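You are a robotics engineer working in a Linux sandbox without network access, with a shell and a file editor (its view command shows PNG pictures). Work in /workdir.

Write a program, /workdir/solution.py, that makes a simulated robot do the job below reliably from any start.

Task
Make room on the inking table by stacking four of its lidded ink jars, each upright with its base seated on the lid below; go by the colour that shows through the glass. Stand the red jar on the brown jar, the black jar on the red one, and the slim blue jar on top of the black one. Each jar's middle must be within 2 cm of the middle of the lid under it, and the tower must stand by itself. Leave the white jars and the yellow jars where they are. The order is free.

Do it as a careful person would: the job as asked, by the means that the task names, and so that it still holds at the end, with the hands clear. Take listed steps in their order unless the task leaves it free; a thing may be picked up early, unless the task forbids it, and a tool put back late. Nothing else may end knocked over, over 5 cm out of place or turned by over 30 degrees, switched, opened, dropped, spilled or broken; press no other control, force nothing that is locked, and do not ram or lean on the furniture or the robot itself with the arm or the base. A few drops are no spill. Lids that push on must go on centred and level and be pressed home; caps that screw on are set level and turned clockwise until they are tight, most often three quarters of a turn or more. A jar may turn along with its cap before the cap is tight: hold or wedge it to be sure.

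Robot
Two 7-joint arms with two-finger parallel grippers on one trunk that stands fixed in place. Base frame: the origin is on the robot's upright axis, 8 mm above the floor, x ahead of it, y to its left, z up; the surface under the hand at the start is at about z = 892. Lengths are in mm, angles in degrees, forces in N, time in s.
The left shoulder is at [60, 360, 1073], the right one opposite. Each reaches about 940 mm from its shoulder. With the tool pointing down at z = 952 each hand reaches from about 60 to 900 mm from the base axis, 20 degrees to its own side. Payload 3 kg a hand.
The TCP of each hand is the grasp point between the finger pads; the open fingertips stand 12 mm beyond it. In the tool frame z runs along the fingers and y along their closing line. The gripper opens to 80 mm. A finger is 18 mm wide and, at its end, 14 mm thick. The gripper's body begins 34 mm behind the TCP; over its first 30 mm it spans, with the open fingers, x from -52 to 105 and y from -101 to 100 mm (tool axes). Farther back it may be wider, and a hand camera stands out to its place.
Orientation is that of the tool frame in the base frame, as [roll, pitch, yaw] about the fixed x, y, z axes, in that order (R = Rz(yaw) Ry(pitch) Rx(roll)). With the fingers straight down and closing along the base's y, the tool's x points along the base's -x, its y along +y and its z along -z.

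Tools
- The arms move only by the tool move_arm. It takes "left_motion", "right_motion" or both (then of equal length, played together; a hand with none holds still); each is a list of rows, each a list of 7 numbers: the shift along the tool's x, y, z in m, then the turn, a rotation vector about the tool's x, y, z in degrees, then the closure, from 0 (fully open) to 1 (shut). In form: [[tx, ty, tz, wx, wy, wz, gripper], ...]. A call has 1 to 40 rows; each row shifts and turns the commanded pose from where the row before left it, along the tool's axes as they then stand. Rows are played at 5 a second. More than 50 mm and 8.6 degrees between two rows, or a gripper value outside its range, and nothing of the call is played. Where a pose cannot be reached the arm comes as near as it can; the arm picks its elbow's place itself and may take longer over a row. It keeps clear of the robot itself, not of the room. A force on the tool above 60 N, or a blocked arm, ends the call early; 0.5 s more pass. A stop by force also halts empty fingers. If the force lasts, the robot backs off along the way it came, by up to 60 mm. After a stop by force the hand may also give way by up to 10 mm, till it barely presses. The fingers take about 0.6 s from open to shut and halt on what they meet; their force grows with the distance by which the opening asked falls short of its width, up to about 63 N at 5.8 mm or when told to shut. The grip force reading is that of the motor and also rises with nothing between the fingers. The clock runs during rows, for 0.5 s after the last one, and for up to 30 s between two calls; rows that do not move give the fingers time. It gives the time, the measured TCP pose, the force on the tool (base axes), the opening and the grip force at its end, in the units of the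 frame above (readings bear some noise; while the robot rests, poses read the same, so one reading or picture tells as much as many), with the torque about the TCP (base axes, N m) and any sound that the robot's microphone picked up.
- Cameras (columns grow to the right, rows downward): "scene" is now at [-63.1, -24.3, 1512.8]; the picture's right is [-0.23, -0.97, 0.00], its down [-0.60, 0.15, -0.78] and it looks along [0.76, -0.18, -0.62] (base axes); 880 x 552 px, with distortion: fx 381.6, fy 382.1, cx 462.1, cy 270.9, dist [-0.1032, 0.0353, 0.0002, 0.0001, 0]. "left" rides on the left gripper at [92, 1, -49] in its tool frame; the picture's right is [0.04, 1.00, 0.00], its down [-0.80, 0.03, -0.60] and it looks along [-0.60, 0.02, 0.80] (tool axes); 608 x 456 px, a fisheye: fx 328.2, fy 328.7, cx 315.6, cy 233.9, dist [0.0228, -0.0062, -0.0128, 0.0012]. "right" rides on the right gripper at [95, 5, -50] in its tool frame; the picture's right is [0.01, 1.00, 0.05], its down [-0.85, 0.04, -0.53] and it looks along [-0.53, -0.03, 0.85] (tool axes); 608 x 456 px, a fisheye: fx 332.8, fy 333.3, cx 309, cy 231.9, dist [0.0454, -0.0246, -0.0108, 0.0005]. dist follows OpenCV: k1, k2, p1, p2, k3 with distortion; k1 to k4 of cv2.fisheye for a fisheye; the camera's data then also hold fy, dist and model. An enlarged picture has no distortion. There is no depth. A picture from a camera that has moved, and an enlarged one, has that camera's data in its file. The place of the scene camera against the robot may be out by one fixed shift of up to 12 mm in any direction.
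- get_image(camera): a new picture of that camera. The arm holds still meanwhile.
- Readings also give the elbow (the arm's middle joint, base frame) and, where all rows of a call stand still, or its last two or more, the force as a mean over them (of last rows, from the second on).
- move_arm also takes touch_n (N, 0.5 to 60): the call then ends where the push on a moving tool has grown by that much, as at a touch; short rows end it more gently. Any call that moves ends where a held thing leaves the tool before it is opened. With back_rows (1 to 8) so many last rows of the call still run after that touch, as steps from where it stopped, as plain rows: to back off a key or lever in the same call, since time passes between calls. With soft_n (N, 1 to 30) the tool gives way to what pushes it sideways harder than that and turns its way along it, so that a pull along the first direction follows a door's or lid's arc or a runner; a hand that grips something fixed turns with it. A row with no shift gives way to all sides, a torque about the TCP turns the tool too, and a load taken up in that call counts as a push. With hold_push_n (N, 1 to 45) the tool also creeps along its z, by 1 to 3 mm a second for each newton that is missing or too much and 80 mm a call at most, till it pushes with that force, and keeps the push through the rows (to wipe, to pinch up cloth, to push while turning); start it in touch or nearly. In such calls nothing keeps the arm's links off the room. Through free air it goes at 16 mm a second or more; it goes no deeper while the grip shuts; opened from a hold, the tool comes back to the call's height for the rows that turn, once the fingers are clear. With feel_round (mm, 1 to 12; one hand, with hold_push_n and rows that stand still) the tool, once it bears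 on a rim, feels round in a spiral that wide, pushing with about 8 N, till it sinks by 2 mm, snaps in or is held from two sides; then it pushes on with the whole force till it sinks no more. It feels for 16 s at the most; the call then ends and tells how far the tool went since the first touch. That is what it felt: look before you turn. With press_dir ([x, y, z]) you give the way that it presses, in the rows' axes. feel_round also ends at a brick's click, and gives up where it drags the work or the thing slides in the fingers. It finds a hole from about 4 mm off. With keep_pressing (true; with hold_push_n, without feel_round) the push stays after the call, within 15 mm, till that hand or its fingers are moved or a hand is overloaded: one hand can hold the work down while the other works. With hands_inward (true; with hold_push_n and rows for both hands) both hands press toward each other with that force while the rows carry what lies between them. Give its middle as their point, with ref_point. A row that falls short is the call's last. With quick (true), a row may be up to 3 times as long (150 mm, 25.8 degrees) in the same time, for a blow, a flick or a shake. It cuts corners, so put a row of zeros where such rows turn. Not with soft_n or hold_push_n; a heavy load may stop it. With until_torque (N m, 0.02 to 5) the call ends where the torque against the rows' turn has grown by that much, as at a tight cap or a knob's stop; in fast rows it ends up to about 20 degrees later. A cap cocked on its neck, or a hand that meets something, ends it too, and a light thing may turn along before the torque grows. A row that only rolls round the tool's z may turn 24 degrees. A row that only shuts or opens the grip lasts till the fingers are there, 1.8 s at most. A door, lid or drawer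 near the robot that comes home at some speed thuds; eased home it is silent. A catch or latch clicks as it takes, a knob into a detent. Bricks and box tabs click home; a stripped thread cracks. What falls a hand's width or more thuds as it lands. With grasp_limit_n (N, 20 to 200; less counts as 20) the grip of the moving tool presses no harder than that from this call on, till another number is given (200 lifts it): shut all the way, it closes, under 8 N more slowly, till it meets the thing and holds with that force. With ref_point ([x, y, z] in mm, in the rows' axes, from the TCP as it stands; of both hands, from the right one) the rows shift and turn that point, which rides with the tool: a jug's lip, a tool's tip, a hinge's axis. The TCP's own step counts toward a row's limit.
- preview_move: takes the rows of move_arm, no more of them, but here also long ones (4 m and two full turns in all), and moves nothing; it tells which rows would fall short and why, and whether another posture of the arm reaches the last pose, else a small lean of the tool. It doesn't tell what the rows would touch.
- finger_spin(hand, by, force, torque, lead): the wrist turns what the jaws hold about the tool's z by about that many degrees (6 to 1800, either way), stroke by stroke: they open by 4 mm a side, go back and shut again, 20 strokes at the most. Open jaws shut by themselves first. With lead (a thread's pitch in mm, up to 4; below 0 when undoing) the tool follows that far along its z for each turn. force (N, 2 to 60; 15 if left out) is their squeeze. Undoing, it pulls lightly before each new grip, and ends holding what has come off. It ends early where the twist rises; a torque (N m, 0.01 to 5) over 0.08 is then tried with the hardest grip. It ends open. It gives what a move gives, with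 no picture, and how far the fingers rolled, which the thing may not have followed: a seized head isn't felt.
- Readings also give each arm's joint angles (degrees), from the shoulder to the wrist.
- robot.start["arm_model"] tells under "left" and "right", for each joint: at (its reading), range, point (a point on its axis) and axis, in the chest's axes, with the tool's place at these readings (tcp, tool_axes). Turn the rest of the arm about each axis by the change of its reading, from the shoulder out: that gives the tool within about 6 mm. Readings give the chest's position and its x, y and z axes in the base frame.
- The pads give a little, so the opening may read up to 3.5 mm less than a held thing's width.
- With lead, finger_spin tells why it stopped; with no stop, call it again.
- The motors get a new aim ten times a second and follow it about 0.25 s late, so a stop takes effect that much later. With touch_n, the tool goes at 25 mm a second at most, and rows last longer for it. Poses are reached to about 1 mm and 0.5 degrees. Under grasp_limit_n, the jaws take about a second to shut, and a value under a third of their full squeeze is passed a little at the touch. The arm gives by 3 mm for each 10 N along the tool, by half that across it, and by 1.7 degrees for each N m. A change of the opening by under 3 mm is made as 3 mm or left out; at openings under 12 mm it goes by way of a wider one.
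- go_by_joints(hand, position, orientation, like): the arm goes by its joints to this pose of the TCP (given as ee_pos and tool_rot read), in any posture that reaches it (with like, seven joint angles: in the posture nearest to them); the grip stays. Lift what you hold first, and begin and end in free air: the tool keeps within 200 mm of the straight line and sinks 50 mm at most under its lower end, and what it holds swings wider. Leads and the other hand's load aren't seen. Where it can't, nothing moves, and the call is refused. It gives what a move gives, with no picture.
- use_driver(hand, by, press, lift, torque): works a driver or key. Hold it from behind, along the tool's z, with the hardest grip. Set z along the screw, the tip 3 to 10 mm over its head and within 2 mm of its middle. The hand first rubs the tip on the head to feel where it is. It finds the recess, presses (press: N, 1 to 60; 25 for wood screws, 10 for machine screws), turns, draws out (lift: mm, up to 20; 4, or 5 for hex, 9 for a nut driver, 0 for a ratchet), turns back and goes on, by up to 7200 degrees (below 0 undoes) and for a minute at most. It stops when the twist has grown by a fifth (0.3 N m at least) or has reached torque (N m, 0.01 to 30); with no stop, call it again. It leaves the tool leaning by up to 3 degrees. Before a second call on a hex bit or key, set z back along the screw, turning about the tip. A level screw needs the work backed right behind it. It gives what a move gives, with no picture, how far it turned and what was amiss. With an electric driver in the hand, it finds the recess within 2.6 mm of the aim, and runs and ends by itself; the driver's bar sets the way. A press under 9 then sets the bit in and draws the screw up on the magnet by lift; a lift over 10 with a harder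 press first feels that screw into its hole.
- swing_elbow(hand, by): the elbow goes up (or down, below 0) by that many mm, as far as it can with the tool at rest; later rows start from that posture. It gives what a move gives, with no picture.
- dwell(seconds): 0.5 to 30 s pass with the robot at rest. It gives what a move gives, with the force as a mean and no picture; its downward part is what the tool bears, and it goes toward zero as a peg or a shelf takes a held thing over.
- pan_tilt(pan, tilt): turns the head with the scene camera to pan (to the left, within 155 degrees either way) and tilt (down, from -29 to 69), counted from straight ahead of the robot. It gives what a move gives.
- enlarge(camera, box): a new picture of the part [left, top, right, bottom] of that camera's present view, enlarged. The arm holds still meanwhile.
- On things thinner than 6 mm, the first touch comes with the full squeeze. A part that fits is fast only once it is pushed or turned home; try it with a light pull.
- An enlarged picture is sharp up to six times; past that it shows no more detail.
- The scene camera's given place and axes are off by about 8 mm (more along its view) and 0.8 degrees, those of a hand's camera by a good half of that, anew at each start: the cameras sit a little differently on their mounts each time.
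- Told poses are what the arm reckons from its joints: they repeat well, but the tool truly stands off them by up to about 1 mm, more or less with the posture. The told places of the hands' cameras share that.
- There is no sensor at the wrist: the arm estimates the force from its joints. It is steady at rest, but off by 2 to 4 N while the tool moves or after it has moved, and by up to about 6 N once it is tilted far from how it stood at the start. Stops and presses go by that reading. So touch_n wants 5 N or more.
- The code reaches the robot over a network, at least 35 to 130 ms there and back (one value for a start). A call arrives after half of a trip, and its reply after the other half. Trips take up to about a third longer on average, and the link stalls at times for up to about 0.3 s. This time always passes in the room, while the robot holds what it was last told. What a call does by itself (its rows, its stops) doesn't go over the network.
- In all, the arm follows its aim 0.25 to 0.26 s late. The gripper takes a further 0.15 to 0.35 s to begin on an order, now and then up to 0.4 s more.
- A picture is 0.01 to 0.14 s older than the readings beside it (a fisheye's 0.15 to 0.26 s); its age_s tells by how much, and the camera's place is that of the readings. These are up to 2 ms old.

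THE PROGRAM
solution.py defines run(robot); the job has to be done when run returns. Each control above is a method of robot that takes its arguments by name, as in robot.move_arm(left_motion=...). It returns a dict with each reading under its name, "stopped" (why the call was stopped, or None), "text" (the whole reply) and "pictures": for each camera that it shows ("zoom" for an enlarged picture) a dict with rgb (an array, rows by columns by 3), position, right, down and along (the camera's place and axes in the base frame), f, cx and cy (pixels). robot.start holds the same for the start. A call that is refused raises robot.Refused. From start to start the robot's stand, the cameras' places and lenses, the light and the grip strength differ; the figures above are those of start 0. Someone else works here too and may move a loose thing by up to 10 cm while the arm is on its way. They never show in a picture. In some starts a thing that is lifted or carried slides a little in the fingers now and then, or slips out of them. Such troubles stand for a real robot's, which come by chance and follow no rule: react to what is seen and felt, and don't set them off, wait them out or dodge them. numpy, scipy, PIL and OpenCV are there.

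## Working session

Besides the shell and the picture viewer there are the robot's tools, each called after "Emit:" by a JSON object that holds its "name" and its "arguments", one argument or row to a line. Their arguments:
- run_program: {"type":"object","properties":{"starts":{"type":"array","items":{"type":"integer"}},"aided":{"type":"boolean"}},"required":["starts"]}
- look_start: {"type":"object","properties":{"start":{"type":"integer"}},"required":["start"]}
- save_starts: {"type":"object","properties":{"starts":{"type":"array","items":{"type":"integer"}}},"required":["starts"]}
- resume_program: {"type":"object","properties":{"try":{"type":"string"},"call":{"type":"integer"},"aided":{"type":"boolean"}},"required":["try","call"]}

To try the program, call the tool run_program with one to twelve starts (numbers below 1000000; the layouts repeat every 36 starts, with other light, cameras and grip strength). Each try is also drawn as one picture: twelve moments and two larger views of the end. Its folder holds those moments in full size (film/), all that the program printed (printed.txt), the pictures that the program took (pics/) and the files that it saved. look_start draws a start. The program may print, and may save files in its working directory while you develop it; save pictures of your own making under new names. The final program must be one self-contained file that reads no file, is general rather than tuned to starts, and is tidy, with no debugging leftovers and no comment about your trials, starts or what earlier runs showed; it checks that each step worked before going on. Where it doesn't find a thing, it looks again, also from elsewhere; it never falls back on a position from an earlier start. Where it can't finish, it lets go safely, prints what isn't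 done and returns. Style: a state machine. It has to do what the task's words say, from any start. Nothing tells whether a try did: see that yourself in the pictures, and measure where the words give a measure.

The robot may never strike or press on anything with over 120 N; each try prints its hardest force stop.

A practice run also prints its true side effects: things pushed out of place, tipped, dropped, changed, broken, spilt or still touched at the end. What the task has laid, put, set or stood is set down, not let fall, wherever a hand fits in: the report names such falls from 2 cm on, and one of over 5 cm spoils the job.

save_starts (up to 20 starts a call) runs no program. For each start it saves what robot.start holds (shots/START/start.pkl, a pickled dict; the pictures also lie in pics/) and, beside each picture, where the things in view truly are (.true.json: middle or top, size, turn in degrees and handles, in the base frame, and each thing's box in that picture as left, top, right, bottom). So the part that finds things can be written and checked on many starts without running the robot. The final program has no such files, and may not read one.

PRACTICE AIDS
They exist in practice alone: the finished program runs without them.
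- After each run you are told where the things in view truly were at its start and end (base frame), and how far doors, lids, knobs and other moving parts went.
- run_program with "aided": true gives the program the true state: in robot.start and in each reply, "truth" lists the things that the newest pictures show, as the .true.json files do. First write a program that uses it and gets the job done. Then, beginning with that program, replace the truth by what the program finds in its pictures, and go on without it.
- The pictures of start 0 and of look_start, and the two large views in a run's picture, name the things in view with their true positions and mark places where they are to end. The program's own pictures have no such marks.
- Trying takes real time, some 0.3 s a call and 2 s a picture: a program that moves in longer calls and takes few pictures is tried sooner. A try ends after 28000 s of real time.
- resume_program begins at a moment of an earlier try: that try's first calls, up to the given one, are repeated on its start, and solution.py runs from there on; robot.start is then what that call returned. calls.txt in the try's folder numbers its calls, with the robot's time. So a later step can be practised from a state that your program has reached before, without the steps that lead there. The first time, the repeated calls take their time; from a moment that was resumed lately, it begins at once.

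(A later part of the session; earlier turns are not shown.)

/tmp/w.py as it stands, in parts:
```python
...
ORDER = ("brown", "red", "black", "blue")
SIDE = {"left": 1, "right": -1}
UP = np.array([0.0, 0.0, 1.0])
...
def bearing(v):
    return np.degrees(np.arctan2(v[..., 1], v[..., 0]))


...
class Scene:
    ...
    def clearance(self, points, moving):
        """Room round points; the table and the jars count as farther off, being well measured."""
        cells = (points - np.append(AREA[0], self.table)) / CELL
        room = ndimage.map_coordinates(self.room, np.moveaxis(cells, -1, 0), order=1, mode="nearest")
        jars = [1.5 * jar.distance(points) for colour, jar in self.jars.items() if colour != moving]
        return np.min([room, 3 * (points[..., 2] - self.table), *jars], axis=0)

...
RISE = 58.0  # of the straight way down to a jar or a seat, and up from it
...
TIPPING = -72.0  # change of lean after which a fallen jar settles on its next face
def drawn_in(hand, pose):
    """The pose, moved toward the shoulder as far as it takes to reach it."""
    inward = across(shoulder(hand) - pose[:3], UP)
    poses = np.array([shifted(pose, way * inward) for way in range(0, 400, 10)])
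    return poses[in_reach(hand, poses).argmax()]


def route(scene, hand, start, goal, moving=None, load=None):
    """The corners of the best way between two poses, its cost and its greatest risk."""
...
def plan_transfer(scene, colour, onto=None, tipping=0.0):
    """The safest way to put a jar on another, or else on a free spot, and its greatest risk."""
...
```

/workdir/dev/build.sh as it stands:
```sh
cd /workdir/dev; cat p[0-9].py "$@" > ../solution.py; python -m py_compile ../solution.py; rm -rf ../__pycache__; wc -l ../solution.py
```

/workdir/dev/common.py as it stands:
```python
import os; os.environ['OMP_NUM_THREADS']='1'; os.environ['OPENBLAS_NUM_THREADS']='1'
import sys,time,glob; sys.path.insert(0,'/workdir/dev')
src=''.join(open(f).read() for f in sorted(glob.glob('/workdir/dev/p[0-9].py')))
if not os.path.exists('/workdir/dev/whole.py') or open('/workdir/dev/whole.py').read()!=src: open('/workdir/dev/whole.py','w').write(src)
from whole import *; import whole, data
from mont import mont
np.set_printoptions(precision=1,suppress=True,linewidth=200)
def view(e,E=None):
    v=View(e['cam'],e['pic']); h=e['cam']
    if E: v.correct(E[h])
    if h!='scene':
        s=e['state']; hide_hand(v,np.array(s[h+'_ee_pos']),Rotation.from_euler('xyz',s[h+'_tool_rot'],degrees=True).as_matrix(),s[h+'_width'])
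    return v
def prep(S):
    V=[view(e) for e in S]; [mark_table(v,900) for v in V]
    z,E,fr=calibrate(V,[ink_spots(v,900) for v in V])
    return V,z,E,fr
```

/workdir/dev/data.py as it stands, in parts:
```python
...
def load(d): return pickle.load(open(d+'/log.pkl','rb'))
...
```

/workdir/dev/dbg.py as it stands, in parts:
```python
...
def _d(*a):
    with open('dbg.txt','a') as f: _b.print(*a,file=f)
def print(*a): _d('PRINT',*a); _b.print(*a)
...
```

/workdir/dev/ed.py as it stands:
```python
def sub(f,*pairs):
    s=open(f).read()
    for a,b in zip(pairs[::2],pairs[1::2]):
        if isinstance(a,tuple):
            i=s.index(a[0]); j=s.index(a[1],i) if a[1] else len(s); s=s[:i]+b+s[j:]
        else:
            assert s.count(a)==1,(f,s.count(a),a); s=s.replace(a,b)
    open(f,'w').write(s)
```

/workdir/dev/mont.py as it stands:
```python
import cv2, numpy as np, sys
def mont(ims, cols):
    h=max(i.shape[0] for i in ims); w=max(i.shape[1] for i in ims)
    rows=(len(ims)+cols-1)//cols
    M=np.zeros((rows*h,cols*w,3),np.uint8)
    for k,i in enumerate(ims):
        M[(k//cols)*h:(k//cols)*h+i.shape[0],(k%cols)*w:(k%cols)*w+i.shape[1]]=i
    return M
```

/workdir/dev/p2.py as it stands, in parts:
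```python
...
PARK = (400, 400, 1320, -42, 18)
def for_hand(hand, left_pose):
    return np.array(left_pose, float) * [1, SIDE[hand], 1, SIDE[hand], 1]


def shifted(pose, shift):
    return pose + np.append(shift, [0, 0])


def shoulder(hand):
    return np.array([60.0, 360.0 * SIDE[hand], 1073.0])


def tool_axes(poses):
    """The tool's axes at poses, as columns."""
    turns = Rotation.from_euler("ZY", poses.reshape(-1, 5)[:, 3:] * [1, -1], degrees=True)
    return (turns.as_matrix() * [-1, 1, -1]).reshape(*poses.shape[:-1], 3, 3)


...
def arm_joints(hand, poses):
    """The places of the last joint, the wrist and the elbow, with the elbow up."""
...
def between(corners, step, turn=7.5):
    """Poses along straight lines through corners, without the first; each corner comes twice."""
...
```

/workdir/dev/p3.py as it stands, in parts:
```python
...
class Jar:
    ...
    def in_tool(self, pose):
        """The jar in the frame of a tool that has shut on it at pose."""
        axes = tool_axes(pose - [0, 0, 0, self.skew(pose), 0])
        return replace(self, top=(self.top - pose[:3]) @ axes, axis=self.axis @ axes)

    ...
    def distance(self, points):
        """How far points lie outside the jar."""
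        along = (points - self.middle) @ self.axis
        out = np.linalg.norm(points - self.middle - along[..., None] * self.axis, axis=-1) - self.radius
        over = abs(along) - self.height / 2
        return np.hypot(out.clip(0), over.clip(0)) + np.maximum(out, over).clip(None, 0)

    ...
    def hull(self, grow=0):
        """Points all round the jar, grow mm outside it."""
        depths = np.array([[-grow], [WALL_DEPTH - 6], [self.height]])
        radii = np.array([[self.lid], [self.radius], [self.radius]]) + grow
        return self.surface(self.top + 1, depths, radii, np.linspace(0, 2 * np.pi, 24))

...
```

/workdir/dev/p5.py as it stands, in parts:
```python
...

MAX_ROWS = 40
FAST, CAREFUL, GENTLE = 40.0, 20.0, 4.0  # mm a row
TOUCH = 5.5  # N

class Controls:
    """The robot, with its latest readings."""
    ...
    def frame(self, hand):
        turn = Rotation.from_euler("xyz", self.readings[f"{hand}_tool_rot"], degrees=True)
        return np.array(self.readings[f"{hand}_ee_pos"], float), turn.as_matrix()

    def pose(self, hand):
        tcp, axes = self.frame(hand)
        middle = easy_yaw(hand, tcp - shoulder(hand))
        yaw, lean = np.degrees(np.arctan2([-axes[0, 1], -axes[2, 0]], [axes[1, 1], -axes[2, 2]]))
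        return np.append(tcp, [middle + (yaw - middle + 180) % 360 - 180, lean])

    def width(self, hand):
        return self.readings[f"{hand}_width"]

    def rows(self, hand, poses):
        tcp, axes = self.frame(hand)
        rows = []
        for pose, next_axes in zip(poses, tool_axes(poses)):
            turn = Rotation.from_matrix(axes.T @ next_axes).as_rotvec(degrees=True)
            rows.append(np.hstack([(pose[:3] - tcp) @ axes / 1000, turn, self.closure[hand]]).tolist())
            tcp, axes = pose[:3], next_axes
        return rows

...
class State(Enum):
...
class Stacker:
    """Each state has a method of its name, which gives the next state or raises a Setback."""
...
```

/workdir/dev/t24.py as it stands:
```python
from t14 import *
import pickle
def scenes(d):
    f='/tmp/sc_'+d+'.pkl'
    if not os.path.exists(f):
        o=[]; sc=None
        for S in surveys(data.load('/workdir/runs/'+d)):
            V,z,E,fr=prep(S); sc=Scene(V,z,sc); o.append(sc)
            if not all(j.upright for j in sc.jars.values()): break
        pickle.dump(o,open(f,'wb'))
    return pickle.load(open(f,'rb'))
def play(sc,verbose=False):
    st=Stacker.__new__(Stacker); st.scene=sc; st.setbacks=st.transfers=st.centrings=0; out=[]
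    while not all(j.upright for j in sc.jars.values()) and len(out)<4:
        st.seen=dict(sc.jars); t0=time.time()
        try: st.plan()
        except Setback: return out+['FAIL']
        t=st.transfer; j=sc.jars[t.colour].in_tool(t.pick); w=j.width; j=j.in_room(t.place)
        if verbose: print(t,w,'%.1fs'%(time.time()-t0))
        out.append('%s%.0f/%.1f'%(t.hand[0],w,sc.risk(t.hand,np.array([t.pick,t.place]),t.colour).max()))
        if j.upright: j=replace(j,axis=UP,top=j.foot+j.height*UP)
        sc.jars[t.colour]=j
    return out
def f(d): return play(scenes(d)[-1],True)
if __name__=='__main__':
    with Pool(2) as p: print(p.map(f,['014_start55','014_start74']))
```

```bash
cd /workdir/dev; cat t25.py; cat x2.py; cat > t30.py <<'E'
from common import *
import pickle
for r in sorted(glob.glob('../runs/01[67]*/log.pkl')):
    L=pickle.load(open(r,'rb'))
    for e in L:
        h=e['cam']
        if h=='scene': continue
        s=e['state']
        c=Controls.__new__(Controls); c.readings=s
        p=c.pose(h); q=np.array(s[h+'_joint angles'])
        rough=bearing(p[:3]-shoulder(h))+SIDE[h]*q[-1]
        k,w,_=arm_joints(h,p)
        if abs(p[4])>30 or abs(rough-p[3])>35: print(r[8:20],e['tag'],h,p,q,'rough-yaw %.0f'%(rough-p[3]),'model q7 %.0f'%(SIDE[h]*(p[3]-bearing(k-w))))
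E
python t30.py | awk '!s[$1 $2 $3 $4]++' | head -70
```

```text
from t24 import *
import copy
def g(d):
    rng=np.random.default_rng(len(d)+int(d[9:])); out=[]
    for k,sc0 in enumerate(scenes(d)[:3]):
        c=ORDER[k+1]
        for _ in range(4):
            while True:
                sc=copy.deepcopy(sc0); j=sc.jars[c]; a=rng.uniform(0,6.28); ax=np.array([np.cos(a),np.sin(a),0])
                m=j.base+max(rng.uniform(-.3,1),0)*(sc.jars['brown'].base-j.base)+np.append(rng.normal(0,45,2),j.radius)
                n=replace(j,axis=ax,top=m+ax*j.height/2)
                if min(o.distance(n.hull()).min() for q,o in sc.jars.items() if q!=c)>1 and sc.clearance(m[None]+[0,0,10],c)[0]>35: break
            sc.jars[c]=n; r=play(sc)
            out.append((len(r) if r[-1]!='FAIL' else 9,d,c,m,int(np.degrees(a)),r,{q:int(apart(m,o.top)) for q,o in sc.jars.items() if q!=c}))
    return out
if __name__=='__main__':
    with Pool(2) as p: R=sum(p.map(g,['014_start51','014_start86','014_start73','014_start75','014_start77','014_start79','008_start2','008_start6']),[])
    print(np.bincount([r[0] for r in R]))
    for r in R:
        if r[0]>2: print(*r[1:])


_todo=['blue','black']
_plan=Stacker.plan
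def _p(self):
    if _todo and all(j.upright for j in self.seen.values()):
        self.transfer,risk=plan_transfer(self.scene,_todo.pop(0),None,TIPPING); self.seen={}
        return State.APPROACH
    return _plan(self)
Stacker.plan=_p
016_start11/ grasp right [ 807.6   65.4 1012.8   44.9   30. ] [  5.2  58.   41.8  59.3 -33.5  44.3  -4.4] rough-yaw -11 model q7 -24
016_start11/ grasp right [807.1  67.1 957.2  44.9  30.3] [  4.9  61.7  41.1  61.4 -37.   38.9  -2.7] rough-yaw -12 model q7 -25
016_start11/ carry right [ 807.    66.5 1012.4   44.9   30.3] [  4.8  58.   42.4  59.8 -34.7  43.8  -3.8] rough-yaw -11 model q7 -24
016_start11/ release right [ 685.7 -180.  1148.1   45.    30. ] [-59.4  12.1  76.7 112.4   4.6  38.6 -33.7] rough-yaw 5 model q7 -45
016_start11/ survey right [ 400.  -399.  1321.6   42.1   17.9] [-72.2 -52.2  27.3 119.5  41.2 107.2 -83.7] rough-yaw 35 model q7 -56
016_start52/ grasp right [778.1 126.1 958.   45.2  30.3] [-124.4  -63.2  138.7   57.    55.9   45.1  -34.9] rough-yaw 24 model q7 -18
016_start52/ carry right [ 778.   127.1 1013.6   45.2   30.3] [-124.2  -60.3  136.    54.9   54.2   50.2  -32.5] rough-yaw 21 model q7 -17
016_start52/ release right [ 668.2 -110.5 1148.1   44.9   30. ] [-94.7  -9.9 112.2 110.7  32.6  41.8 -45. ] rough-yaw 22 model q7 -36
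016_start9/l set_down right [ 630.2 -132.6  978.9   60.   -52. ] [ 12.6  55.4  34.6  56.3 -46.4 124.9 -21.6] rough-yaw -17 model q7 -50
016_start9/l release right [ 632.1 -130.1  937.8   60.1  -52.1] [ 11.8  59.2  36.3  56.7 -48.2 122.5 -19.4] rough-yaw -19 model q7 -49
016_start9/l survey right [ 455.1 -215.1 1339.3   -4.8    4.8] [-69.6 -52.9  45.1 100.4  40.4 111.8 -13.2] rough-yaw 38 model q7 25
017_start49/ set_down left [557.5 -29.2 975.7  75.5 -47.9] [-104.8  -29.1  126.5  112.8   80.4   71.    56.4] rough-yaw -57 model q7 78
017_start49/ release left [559.1 -25.8 939.5  74.7 -48.1] [-107.1  -33.7  128.2  112.3   83.8   72.7   52.7] rough-yaw -60 model q7 75
017_start49/ set_down left [ 562.2  -23.5  985.2 -180.   -63.6] [   7.2   16.2   38.   125.6 -110.6   47.6  -49.3] rough-yaw 93 model q7 -75
017_start49/ release left [ 560.   -25.1  947.1 -180.   -64. ] [   9.1   21.1   36.8  125.6 -115.6   51.3  -44.3] rough-yaw 98 model q7 -72
017_start74/ grasp right [764.4 122.  999.5  60.   30.3] [-126.4  -56.8  141.6   59.    57.    52.3  -51.6] rough-yaw 26 model q7 -39
017_start74/ grasp right [762.2 123.6 941.8  60.1  30. ] [-126.3  -60.6  143.    60.2   60.2   48.5  -54.3] rough-yaw 29 model q7 -41
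017_start74/ carry right [762.2 123.5 998.9  60.1  30.1] [-125.4  -57.2  139.9   59.2   58.4   52.9  -51.7] rough-yaw 26 model q7 -39
017_start74/ release right [ 682.8 -124.1 1136.5   45.    30.2] [-98.7 -14.3 113.1 109.1  39.7  43.5 -51.1] rough-yaw 27 model q7 -39
017_start9/l survey right [ 479.7 -189.4 1339.7    4.8    5.1] [-71.8 -50.3  49.6  95.7  42.3 110.8 -18.6] rough-yaw 36 model q7 18
```

```bash
cd /workdir/dev; cat > e1.py <<'E'
from ed import sub
sub('p5.py',
('    def pose(self, hand):','    def width(self'),
'''    def pose(self, hand):
        """The hand's pose; the last joint's angle tells in which whole turn its yaw lies."""
        tcp, axes = self.frame(hand)
        rough = bearing(tcp - shoulder(hand)) + SIDE[hand] * self.readings[f"{hand}_joint angles"][-1]
        yaw, lean = np.degrees(np.arctan2([-axes[0, 1], -axes[2, 0]], [axes[1, 1], -axes[2, 2]]))
        return np.append(tcp, [rough + (yaw - rough + 180) % 360 - 180, lean])

''',
'''            rows.append(np.hstack([(pose[:3] - tcp) @ axes / 1000, turn, self.closure[hand]]).tolist())
            tcp, axes = pose[:3], next_axes
''',
'''            turn *= MAX_TURN / max(np.linalg.norm(turn), MAX_TURN)
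            rows.append(np.hstack([(pose[:3] - tcp) @ axes / 1000, turn, self.closure[hand]]).tolist())
            tcp, axes = pose[:3], axes @ Rotation.from_rotvec(turn, degrees=True).as_matrix()
''',
'MAX_ROWS = 40\n','MAX_ROWS = 40\nMAX_TURN = 8.4  # degrees a row\n')
E
python e1.py; cat t24.py; cat > x4.py <<'E'


import copy
def _p(self):
    rng=np.random.default_rng(int(self.scene.table*100)); sc0=self.scene; C=self.controls
    for n_ in range(14):
        c=ORDER[1+n_%3]
        while True:
            sc=copy.deepcopy(sc0); j=sc.jars[c]; a=rng.uniform(0,6.28); ax=np.array([np.cos(a),np.sin(a),0])
            m=j.base+max(rng.uniform(-.3,1),0)*(sc.jars['brown'].base-j.base)+np.append(rng.normal(0,45,2),j.radius)
            n=replace(j,axis=ax,top=m+ax*j.height/2)
            if min(o.distance(n.hull()).min() for q,o in sc.jars.items() if q!=c)>1 and sc.clearance(m[None]+[0,0,10],c)[0]>35: break
        sc.jars[c]=n
        t,risk=plan_transfer(sc,c,None,TIPPING)
        if risk>1.5: _d('NOPLAN'); continue
        h=t.hand; park=C.pose(h); load=n.in_tool(t.pick)
        up=drawn_in(h,shifted(t.place,RISE*UP))
        cs=[park,*route(sc,h,park,t.hover)[0],t.pick,t.hover,*route(sc,h,t.hover,t.lookout,c,load)[0],t.place,up,*route(sc,h,up,for_hand(h,PARK))[0]]
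        path=between(cs,400,60)
        path=path[np.r_[True,abs(np.diff(path,axis=0)).max(1)>1e-6]]
        tcp,axes=C.frame(h); rows=[]
        for pose,na in zip(path,tool_axes(path)):
            rows.append(np.hstack([(pose[:3]-tcp)@axes/1000,Rotation.from_matrix(axes.T@na).as_rotvec(degrees=True),0]).tolist()); tcp,axes=pose[:3],na
        try:
            r=C.robot.preview_move(**{h+'_motion':rows})
            _d('PREVIEW',h,t.pick,t.place,len(rows),r['text'],list(r) if n_==0 else '')
            _d(path)
        except C.robot.Refused as e: _d('PREVIEW refused',e)
    return State.GIVEN_UP
Stacker.plan=_p
E
sh build.sh dbg.py x4.py
```

```text
from t14 import *
import pickle
def scenes(d):
    f='/tmp/sc_'+d+'.pkl'
    if not os.path.exists(f):
        o=[]; sc=None
        for S in surveys(data.load('/workdir/runs/'+d)):
            V,z,E,fr=prep(S); sc=Scene(V,z,sc); o.append(sc)
            if not all(j.upright for j in sc.jars.values()): break
        pickle.dump(o,open(f,'wb'))
    return pickle.load(open(f,'rb'))
def play(sc,verbose=False):
    st=Stacker.__new__(Stacker); st.scene=sc; st.setbacks=st.transfers=st.centrings=0; out=[]
    while not all(j.upright for j in sc.jars.values()) and len(out)<4:
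        st.seen=dict(sc.jars); t0=time.time()
        try: st.plan()
        except Setback: return out+['FAIL']
        t=st.transfer; j=sc.jars[t.colour].in_tool(t.pick); w=j.width; j=j.in_room(t.place)
        if verbose: print(t,w,'%.1fs'%(time.time()-t0))
        out.append('%s%.0f/%.1f'%(t.hand[0],w,sc.risk(t.hand,np.array([t.pick,t.place]),t.colour).max()))
        if j.upright: j=replace(j,axis=UP,top=j.foot+j.height*UP)
        sc.jars[t.colour]=j
    return out
def f(d): return play(scenes(d)[-1],True)
if __name__=='__main__':
    with Pool(2) as p: print(p.map(f,['014_start55','014_start74']))
1300 ../solution.py
```

Emit:
{"name": "run_program", "arguments": {
  "starts": [55,2,6],
  "aided": true
}}

```text
start 55: the program ran to its end; ended at 82 s after 26 calls; force stops 0; side effects: none; picture: runs/018_start55/film.png
truly, at the start (base frame, mm): ink jar middle [649.0, 85.0, 928.0], turned 13.0 degrees; ink jar middle [676.0, -77.0, 928.0], turned -6.0 degrees; ink jar middle [811.0, 39.0, 930.0], turned -13.0 degrees; ink jar middle [766.0, 168.0, 935.0], turned 12.0 degrees; lid middle [655.0, -244.0, 964.0], turned 18.0 degrees; lid middle [676.0, -77.0, 954.0], turned -6.0 degrees; ink jar middle [655.0, -244.0, 933.0], turned 18.0 degrees; lid middle [649.0, 85.0, 954.0], turned 13.0 degrees; lid middle [728.0, -279.0, 959.0], turned -17.0 degrees; lid middle [766.0, 168.0, 969.0], turned 12.0 degrees; ink jar middle [728.0, -279.0, 930.0], turned -17.0 degrees; lid middle [719.0, 585.0, 1124.0], turned -40.0 degrees; lid middle [811.0, 39.0, 959.0], turned -13.0 degrees; drawing ink bottle middle [719.0, 585.0, 1014.0], turned -40.0 degrees; lid middle [688.0, -472.0, 944.0], turned 30.0 degrees
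truly, at the end (base frame, mm): ink jar middle [649.0, 85.0, 928.0], turned 13.0 degrees; ink jar middle [676.0, -77.0, 928.0], turned -6.0 degrees; ink jar middle [811.0, 39.0, 930.0], turned -13.0 degrees; ink jar middle [766.0, 168.0, 935.0], turned 12.0 degrees; lid middle [719.0, 585.0, 1124.0], turned -40.0 degrees
truly, parts that move: water spray bottle trigger turns from 0 (shut) to 20 (open) degrees: -0 at the start, -0 to -0 on the way, -0 at the end
Not done: the red jar wasn't seen standing centred on the brown one.
Not done: the black jar wasn't seen standing centred on the red one.
Not done: the blue jar wasn't seen standing centred on the black one.

start 2: the program ran to its end; ended at 78 s after 24 calls; force stops 0; side effects: none; picture: runs/018_start2/film.png
truly, at the start (base frame, mm): ink jar middle [661.0, 42.0, 920.0], turned 11.0 degrees; ink jar middle [683.0, -127.0, 920.0], turned -18.0 degrees; ink jar middle [815.0, 12.0, 923.0], turned 26.0 degrees; ink jar middle [763.0, 123.0, 928.0], turned 18.0 degrees; lid middle [671.0, -275.0, 956.0], turned 19.0 degrees; ink jar middle [671.0, -275.0, 925.0], turned 19.0 degrees; lid middle [745.0, -308.0, 951.0], turned -15.0 degrees; lid middle [683.0, -127.0, 946.0], turned -18.0 degrees; ink jar middle [745.0, -308.0, 923.0], turned -15.0 degrees; lid middle [661.0, 42.0, 946.0], turned 11.0 degrees; lid middle [709.0, -503.0, 936.0], turned 32.0 degrees; lid middle [763.0, 123.0, 961.0], turned 18.0 degrees; ink jar middle [709.0, -503.0, 915.0], turned 32.0 degrees; beige rag middle [848.0, -415.0, 900.0], its own corners [[832.0, -523.0, 892.0], [926.0, -505.0, 893.0], [879.0, -356.0, 898.0], [736.0, -352.0, 894.0]], 73% lying open; lid middle [814.0, 12.0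, 951.0], turned 26.0 degrees; lid middle [720.0, 560.0, 1104.0], turned 39.0 degrees
truly, at the end (base frame, mm): ink jar middle [661.0, 42.0, 920.0], turned 11.0 degrees; ink jar middle [683.0, -127.0, 920.0], turned -18.0 degrees; ink jar middle [815.0, 12.0, 923.0], turned 26.0 degrees; ink jar middle [763.0, 123.0, 928.0], turned 18.0 degrees; lid middle [720.0, 560.0, 1104.0], turned 39.0 degrees
truly, parts that move: water spray bottle trigger turns from 0 (shut) to 20 (open) degrees: -0 at the start, -0 to -0 on the way, -0 at the end
Not done: the red jar wasn't seen standing centred on the brown one.
Not done: the black jar wasn't seen standing centred on the red one.
Not done: the blue jar wasn't seen standing centred on the black one.

start 6: the program ran to its end; ended at 78 s after 25 calls; force stops 0; side effects: none; picture: runs/018_start6/film.png
truly, at the start (base frame, mm): ink jar middle [668.0, 91.0, 937.0], turned 23.0 degrees; ink jar middle [695.0, -60.0, 937.0], turned 3.0 degrees; ink jar middle [830.0, 51.0, 939.0], turned 3.0 degrees; ink jar middle [778.0, 164.0, 944.0], turned 20.0 degrees; lid middle [681.0, -236.0, 973.0], turned 18.0 degrees; lid middle [695.0, -60.0, 963.0], turned 3.0 degrees; ink jar middle [681.0, -236.0, 942.0], turned 18.0 degrees; lid middle [755.0, -270.0, 968.0], turned -16.0 degrees; lid middle [668.0, 91.0, 963.0], turned 23.0 degrees; ink jar middle [755.0, -270.0, 939.0], turned -16.0 degrees; lid middle [778.0, 164.0, 978.0], turned 20.0 degrees; lid middle [742.0, 588.0, 1131.0], turned -28.0 degrees; lid middle [830.0, 51.0, 968.0], turned 3.0 degrees; lid middle [717.0, -464.0, 953.0], turned 31.0 degrees; drawing ink bottle middle [742.0, 588.0, 1022.0], turned -28.0 degrees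; water spray bottle trigger middle [1000.0, -242.0, 1088.0], turned to -0.0 degrees (shut 0.0, open 20.0)
truly, at the end (base frame, mm): ink jar middle [668.0, 91.0, 937.0], turned 23.0 degrees; ink jar middle [695.0, -60.0, 937.0], turned 3.0 degrees; ink jar middle [830.0, 51.0, 939.0], turned 3.0 degrees; ink jar middle [778.0, 164.0, 944.0], turned 20.0 degrees; lid middle [742.0, 588.0, 1131.0], turned -28.0 degrees
truly, parts that move: water spray bottle trigger turns from 0 (shut) to 20 (open) degrees: -0 at the start, -0 to -0 on the way, -0 at the end
Not done: the red jar wasn't seen standing centred on the brown one.
Not done: the black jar wasn't seen standing centred on the red one.
Not done: the blue jar wasn't seen standing centred on the black one.
```

```bash
cd /workdir; grep -h -E "PREVIEW|NOPLAN" runs/018_*/dbg.txt | cut -c1-420
```

```text
PREVIEW right [705.2  42.  922.1 122.1  24. ] [619.  -12.2 918.5 105.  -48. ] 15 every row is in reach ['stopped', 'text', 'every row is in reach', 'truth', 'pictures']
NOPLAN
PREVIEW left [771.9 149.3 918.  -87.1   0. ] [ 570.6   39.2  931.3 -150.   -72. ] 15 every row is in reach 
PREVIEW left [ 671.4   42.4  922.1 -171.3   16. ] [ 616.1  -16.   918.5 -180.   -56. ] 17 every row is in reach 
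NOPLAN
NOPLAN
PREVIEW left [679.1 -47.8 922.1 -73.4  24. ] [ 616.1  -16.   918.5 -180.   -48. ] 17 every row is in reach 
NOPLAN
NOPLAN
PREVIEW right [655.3   6.9 922.1  59.7  24. ] [620.  -12.1 918.5  90.  -48. ] 15 every row is in reach 
NOPLAN
PREVIEW left [ 748.   160.6  918.  -184.8    8. ] [ 602.4  -48.4  931.2 -165.   -64. ] 17 every row is in reach 
PREVIEW right [592.   63.2 922.1  68.1  24. ] [620.  -12.1 918.5  90.  -48. ] 15 every row is in reach 
NOPLAN
PREVIEW left [658.7  36.3 929.8 -92.1  24. ] [ 592.3   15.   926.7 -165.   -48. ] 15 every row is in reach ['stopped', 'text', 'every row is in reach', 'truth', 'pictures']
NOPLAN
PREVIEW left [ 752.5  162.5  925.7 -137.    16. ] [ 586.4   -0.4  939.1 -165.   -56. ] 15 every row is in reach 
PREVIEW left [622.3  39.3 929.8 -28.9  24. ] [597.   19.7 926.7  75.  -48. ] 17 every row is in reach 
NOPLAN
NOPLAN
PREVIEW left [649.7 -23.3 929.8 -46.   24. ] [ 592.3   15.   926.7 -165.   -48. ] 17 every row is in reach 
PREVIEW right [760.4 -24.9 929.8 -16.8  16. ] [584.9  -0.8 930.3 195.  -56. ] 17 every row is in reach 
PREVIEW left [756.  244.5 925.7 -30.3   8. ] [ 586.4   -0.4  939.1 -165.   -64. ] 16 every row is in reach 
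NOPLAN
PREVIEW left [749.8  78.  929.8  27.8  16. ] [ 584.9   -0.8  930.3 -165.   -56. ] 17 every row is in reach 
PREVIEW left [ 755.6  165.   925.7 -199.6    8. ] [ 586.4   -0.4  939.1 -165.   -64. ] 16 every row is in reach 
NOPLAN
PREVIEW left [778.2 -31.2 929.8 -70.2  24. ] [ 584.9   -0.8  930.3 -165.   -48. ] 16 every row is in reach 
PREVIEW left [ 600.   105.1  938.7 -174.2   16. ] [ 616.2   24.   935.2 -180.   -56. ] 17 every row is in reach ['stopped', 'text', 'every row is in reach', 'truth', 'pictures']
PREVIEW left [755.3 -17.7 938.7 -94.6  16. ] [ 609.    -0.8  939.5 -165.   -56. ] 16 every row is in reach 
NOPLAN
PREVIEW left [ 655.9   60.3  938.7 -162.6   16. ] [ 616.2   24.   935.2 -180.   -56. ] 17 every row is in reach 
NOPLAN
PREVIEW left [ 786.2  252.4  934.  -171.4    8. ] [ 610.5   -0.4  948.  -165.   -64. ] 17 every row is in reach 
PREVIEW left [668.2 123.7 938.7  15.9  16. ] [ 616.2   24.   935.2 -180.   -56. ] 18 every row is in reach 
NOPLAN
NOPLAN
PREVIEW left [719.5  35.  938.7 -22.   24. ] [ 616.3   23.   935.2 -165.   -48. ] 17 every row is in reach 
NOPLAN
PREVIEW left [757.4 174.  934.  -11.    8. ] [ 610.5   -0.4  948.  -165.   -64. ] 17 every row is in reach 
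PREVIEW left [715.   65.7 938.7 -13.5  24. ] [ 616.3   23.   935.2 -165.   -48. ] 17 every row is in reach 
NOPLAN
```

```bash
cd /workdir/dev; sh build.sh dbg.py
```

```text
1270 ../solution.py
```

Emit:
{"name": "run_program", "arguments": {
  "starts": [55,54,11,49],
  "aided": true
}}

```text
start 55: the program ran to its end; ended at 225 s after 128 calls; force stops 0; side effects: none; picture: runs/019_start55/film.png
truly, at the start (base frame, mm): ink jar middle [649.0, 85.0, 928.0], turned 13.0 degrees; ink jar middle [676.0, -77.0, 928.0], turned -6.0 degrees; ink jar middle [811.0, 39.0, 930.0], turned -13.0 degrees; ink jar middle [766.0, 168.0, 935.0], turned 12.0 degrees; lid middle [655.0, -244.0, 964.0], turned 18.0 degrees; lid middle [676.0, -77.0, 954.0], turned -6.0 degrees; ink jar middle [655.0, -244.0, 933.0], turned 18.0 degrees; lid middle [649.0, 85.0, 954.0], turned 13.0 degrees; lid middle [728.0, -279.0, 959.0], turned -17.0 degrees; lid middle [766.0, 168.0, 969.0], turned 12.0 degrees; ink jar middle [728.0, -279.0, 930.0], turned -17.0 degrees; lid middle [719.0, 585.0, 1124.0], turned -40.0 degrees; lid middle [811.0, 39.0, 959.0], turned -13.0 degrees; drawing ink bottle middle [719.0, 585.0, 1014.0], turned -40.0 degrees; lid middle [688.0, -472.0, 944.0], turned 30.0 degrees
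truly, at the end (base frame, mm): ink jar middle [677.0, -77.0, 989.0], turned 13.0 degrees; ink jar middle [676.0, -77.0, 928.0], turned -6.0 degrees; ink jar middle [678.0, -77.0, 1053.0], turned -14.0 degrees; ink jar middle [678.0, -77.0, 1125.0], turned 7.0 degrees; lid middle [719.0, 585.0, 1124.0], turned -40.0 degrees
truly, parts that move: water spray bottle trigger turns from 0 (shut) to 20 (open) degrees: -0 at the start, -0 to -0 on the way, -0 at the end
Done: the red jar stands on the brown one, 1 mm off its middle.
Done: the black jar stands on the red one, 2 mm off its middle.
Done: the blue jar stands on the black one, 0 mm off its middle.

start 54: the program ran to its end; ended at 442 s after 231 calls; force stops 0; side effects: none; picture: runs/019_start54/film.png
truly, at the start (base frame, mm): ink jar middle [636.0, -33.0, 932.0], turned -15.0 degrees; ink jar middle [653.0, -186.0, 932.0], turned 4.0 degrees; ink jar middle [808.0, -84.0, 934.0], turned 14.0 degrees; ink jar middle [767.0, 47.0, 939.0], turned 11.0 degrees; lid middle [612.0, -341.0, 968.0], turned 11.0 degrees; lid middle [774.0, 485.0, 1137.0], turned 51.0 degrees; lid middle [653.0, -186.0, 958.0], turned 4.0 degrees; ink jar middle [612.0, -341.0, 937.0], turned 11.0 degrees; foil roll middle [588.0, 133.0, 963.0], turned -107.0 degrees; lid middle [681.0, -383.0, 963.0], turned -23.0 degrees; ink jar middle [681.0, -383.0, 934.0], turned -23.0 degrees; drawing ink bottle middle [774.0, 485.0, 1022.0], turned 51.0 degrees; lid middle [636.0, -33.0, 958.0], turned -15.0 degrees; lid middle [767.0, 47.0, 973.0], turned 11.0 degrees; water spray bottle trigger middle [858.0, -371.0, 1083.0], turned to -0.0 degrees (shut 0.0, open 20.0); lid middle [619.0, -571.0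, 948.0], turned 24.0 degrees
truly, at the end (base frame, mm): ink jar middle [653.0, -186.0, 993.0], turned -45.0 degrees; ink jar middle [653.0, -186.0, 932.0], turned 4.0 degrees; ink jar middle [652.0, -184.0, 1057.0], turned 18.0 degrees; ink jar middle [649.0, -182.0, 1128.0], turned 7.0 degrees; lid middle [649.0, -182.0, 1162.0], turned 7.0 degrees; lid middle [652.0, -184.0, 1085.0], turned 18.0 degrees; lid middle [612.0, -341.0, 968.0], turned 11.0 degrees; lid middle [774.0, 485.0, 1137.0], turned 51.0 degrees; lid middle [653.0, -186.0, 1019.0], turned -45.0 degrees; ink jar middle [612.0, -341.0, 937.0], turned 11.0 degrees
truly, parts that move: water spray bottle trigger turns from 0 (shut) to 20 (open) degrees: -0 at the start, -0 to -0 on the way, -0 at the end
CARRY: the black jar has slipped
Done: the red jar stands on the brown one, 0 mm off its middle.
Done: the black jar stands on the red one, 1 mm off its middle.
Done: the blue jar stands on the black one, 5 mm off its middle.

start 11: the program ran to its end; ended at 206 s after 128 calls; force stops 0; side effects: none; picture: runs/019_start11/film.png
truly, at the start (base frame, mm): ink jar middle [682.0, -21.0, 934.0], turned 6.0 degrees; ink jar middle [685.0, -184.0, 934.0], turned -14.0 degrees; ink jar middle [831.0, -70.0, 936.0], turned 2.0 degrees; ink jar middle [807.0, 66.0, 941.0], turned -8.0 degrees; fine grit bottle middle [605.0, 146.0, 970.0], turned 50.0 degrees; lid middle [656.0, -331.0, 970.0], turned 12.0 degrees; ink jar middle [656.0, -331.0, 939.0], turned 12.0 degrees; lid middle [685.0, -184.0, 960.0], turned -14.0 degrees; lid middle [725.0, -372.0, 965.0], turned -23.0 degrees; ink jar middle [725.0, -372.0, 936.0], turned -23.0 degrees; lid middle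 [807.0, 66.0, 975.0], turned -8.0 degrees; lid middle [682.0, -21.0, 960.0], turned 6.0 degrees; drawing ink bottle middle [827.0, 482.0, 1025.0], turned 57.0 degrees; lid middle [666.0, -561.0, 950.0], turned 25.0 degrees; ink jar middle [666.0, -561.0, 929.0], turned 25.0 degrees; lid middle [831.0, -70.0, 965.0], turned 2.0 degrees
truly, at the end (base frame, mm): ink jar middle [685.0, -184.0, 995.0], turned -9.0 degrees; ink jar middle [685.0, -184.0, 934.0], turned -14.0 degrees; ink jar middle [684.0, -184.0, 1059.0], turned -12.0 degrees; ink jar middle [682.0, -184.0, 1131.0], turned -4.0 degrees; lid middle [682.0, -184.0, 1164.0], turned -4.0 degrees; lid middle [684.0, -184.0, 1088.0], turned -12.0 degrees; lid middle [656.0, -331.0, 970.0], turned 12.0 degrees
truly, parts that move: water spray bottle trigger turns from 0 (shut) to 20 (open) degrees: -0 at the start, -0 to -0 on the way, -0 at the end
Done: the red jar stands on the brown one, 0 mm off its middle.
Done: the black jar stands on the red one, 1 mm off its middle.
Done: the blue jar stands on the black one, 3 mm off its middle.

start 49: the program ran to its end; ended at 275 s after 159 calls; force stops 0; side effects: none; picture: runs/019_start49/film.png
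truly, at the start (base frame, mm): ink jar middle [614.0, 43.0, 935.0], turned 3.0 degrees; ink jar middle [622.0, -132.0, 935.0], turned -4.0 degrees; ink jar middle [776.0, -24.0, 937.0], turned 3.0 degrees; ink jar middle [736.0, 114.0, 942.0], turned -17.0 degrees; lid middle [752.0, 540.0, 1134.0], turned 25.0 degrees; lid middle [584.0, -280.0, 971.0], turned 12.0 degrees; lid middle [736.0, 114.0, 976.0], turned -17.0 degrees; drawing ink bottle middle [752.0, 540.0, 1022.0], turned 25.0 degrees; lid middle [622.0, -132.0, 961.0], turned -4.0 degrees; ink jar middle [584.0, -280.0, 940.0], turned 12.0 degrees; lid middle [653.0, -322.0, 966.0], turned -23.0 degrees; lid middle [614.0, 43.0, 961.0], turned 3.0 degrees; ink jar middle [653.0, -322.0, 937.0], turned -23.0 degrees; lid middle [594.0, -510.0, 951.0], turned 24.0 degrees; lid middle [776.0, -24.0, 966.0], turned 3.0 degrees; ink jar middle [594.0, -510.0, 930.0], turned 24.0 degrees
truly, at the end (base frame, mm): ink jar middle [623.0, -133.0, 996.0], turned 32.0 degrees; ink jar middle [622.0, -132.0, 935.0], turned -4.0 degrees; ink jar middle [621.0, -133.0, 1060.0], turned -8.0 degrees; ink jar middle [621.0, -132.0, 1132.0], turned -17.0 degrees; lid middle [621.0, -132.0, 1165.0], turned -17.0 degrees; lid middle [584.0, -280.0, 971.0], turned 12.0 degrees; lid middle [621.0, -133.0, 1089.0], turned -8.0 degrees; lid middle [752.0, 540.0, 1134.0], turned 25.0 degrees; lid middle [594.0, -510.0, 951.0], turned 24.0 degrees; lid middle [653.0, -322.0, 966.0], turned -23.0 degrees; ink jar middle [584.0, -280.0, 940.0], turned 12.0 degrees
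truly, parts that move: water spray bottle trigger turns from 0 (shut) to 20 (open) degrees: -0 at the start, -0 to -0 on the way, -0 at the end
CARRY: the red jar has slipped
Done: the red jar stands on the brown one, 1 mm off its middle.
Done: the black jar stands on the red one, 1 mm off its middle.
Done: the blue jar stands on the black one, 2 mm off its middle.
```

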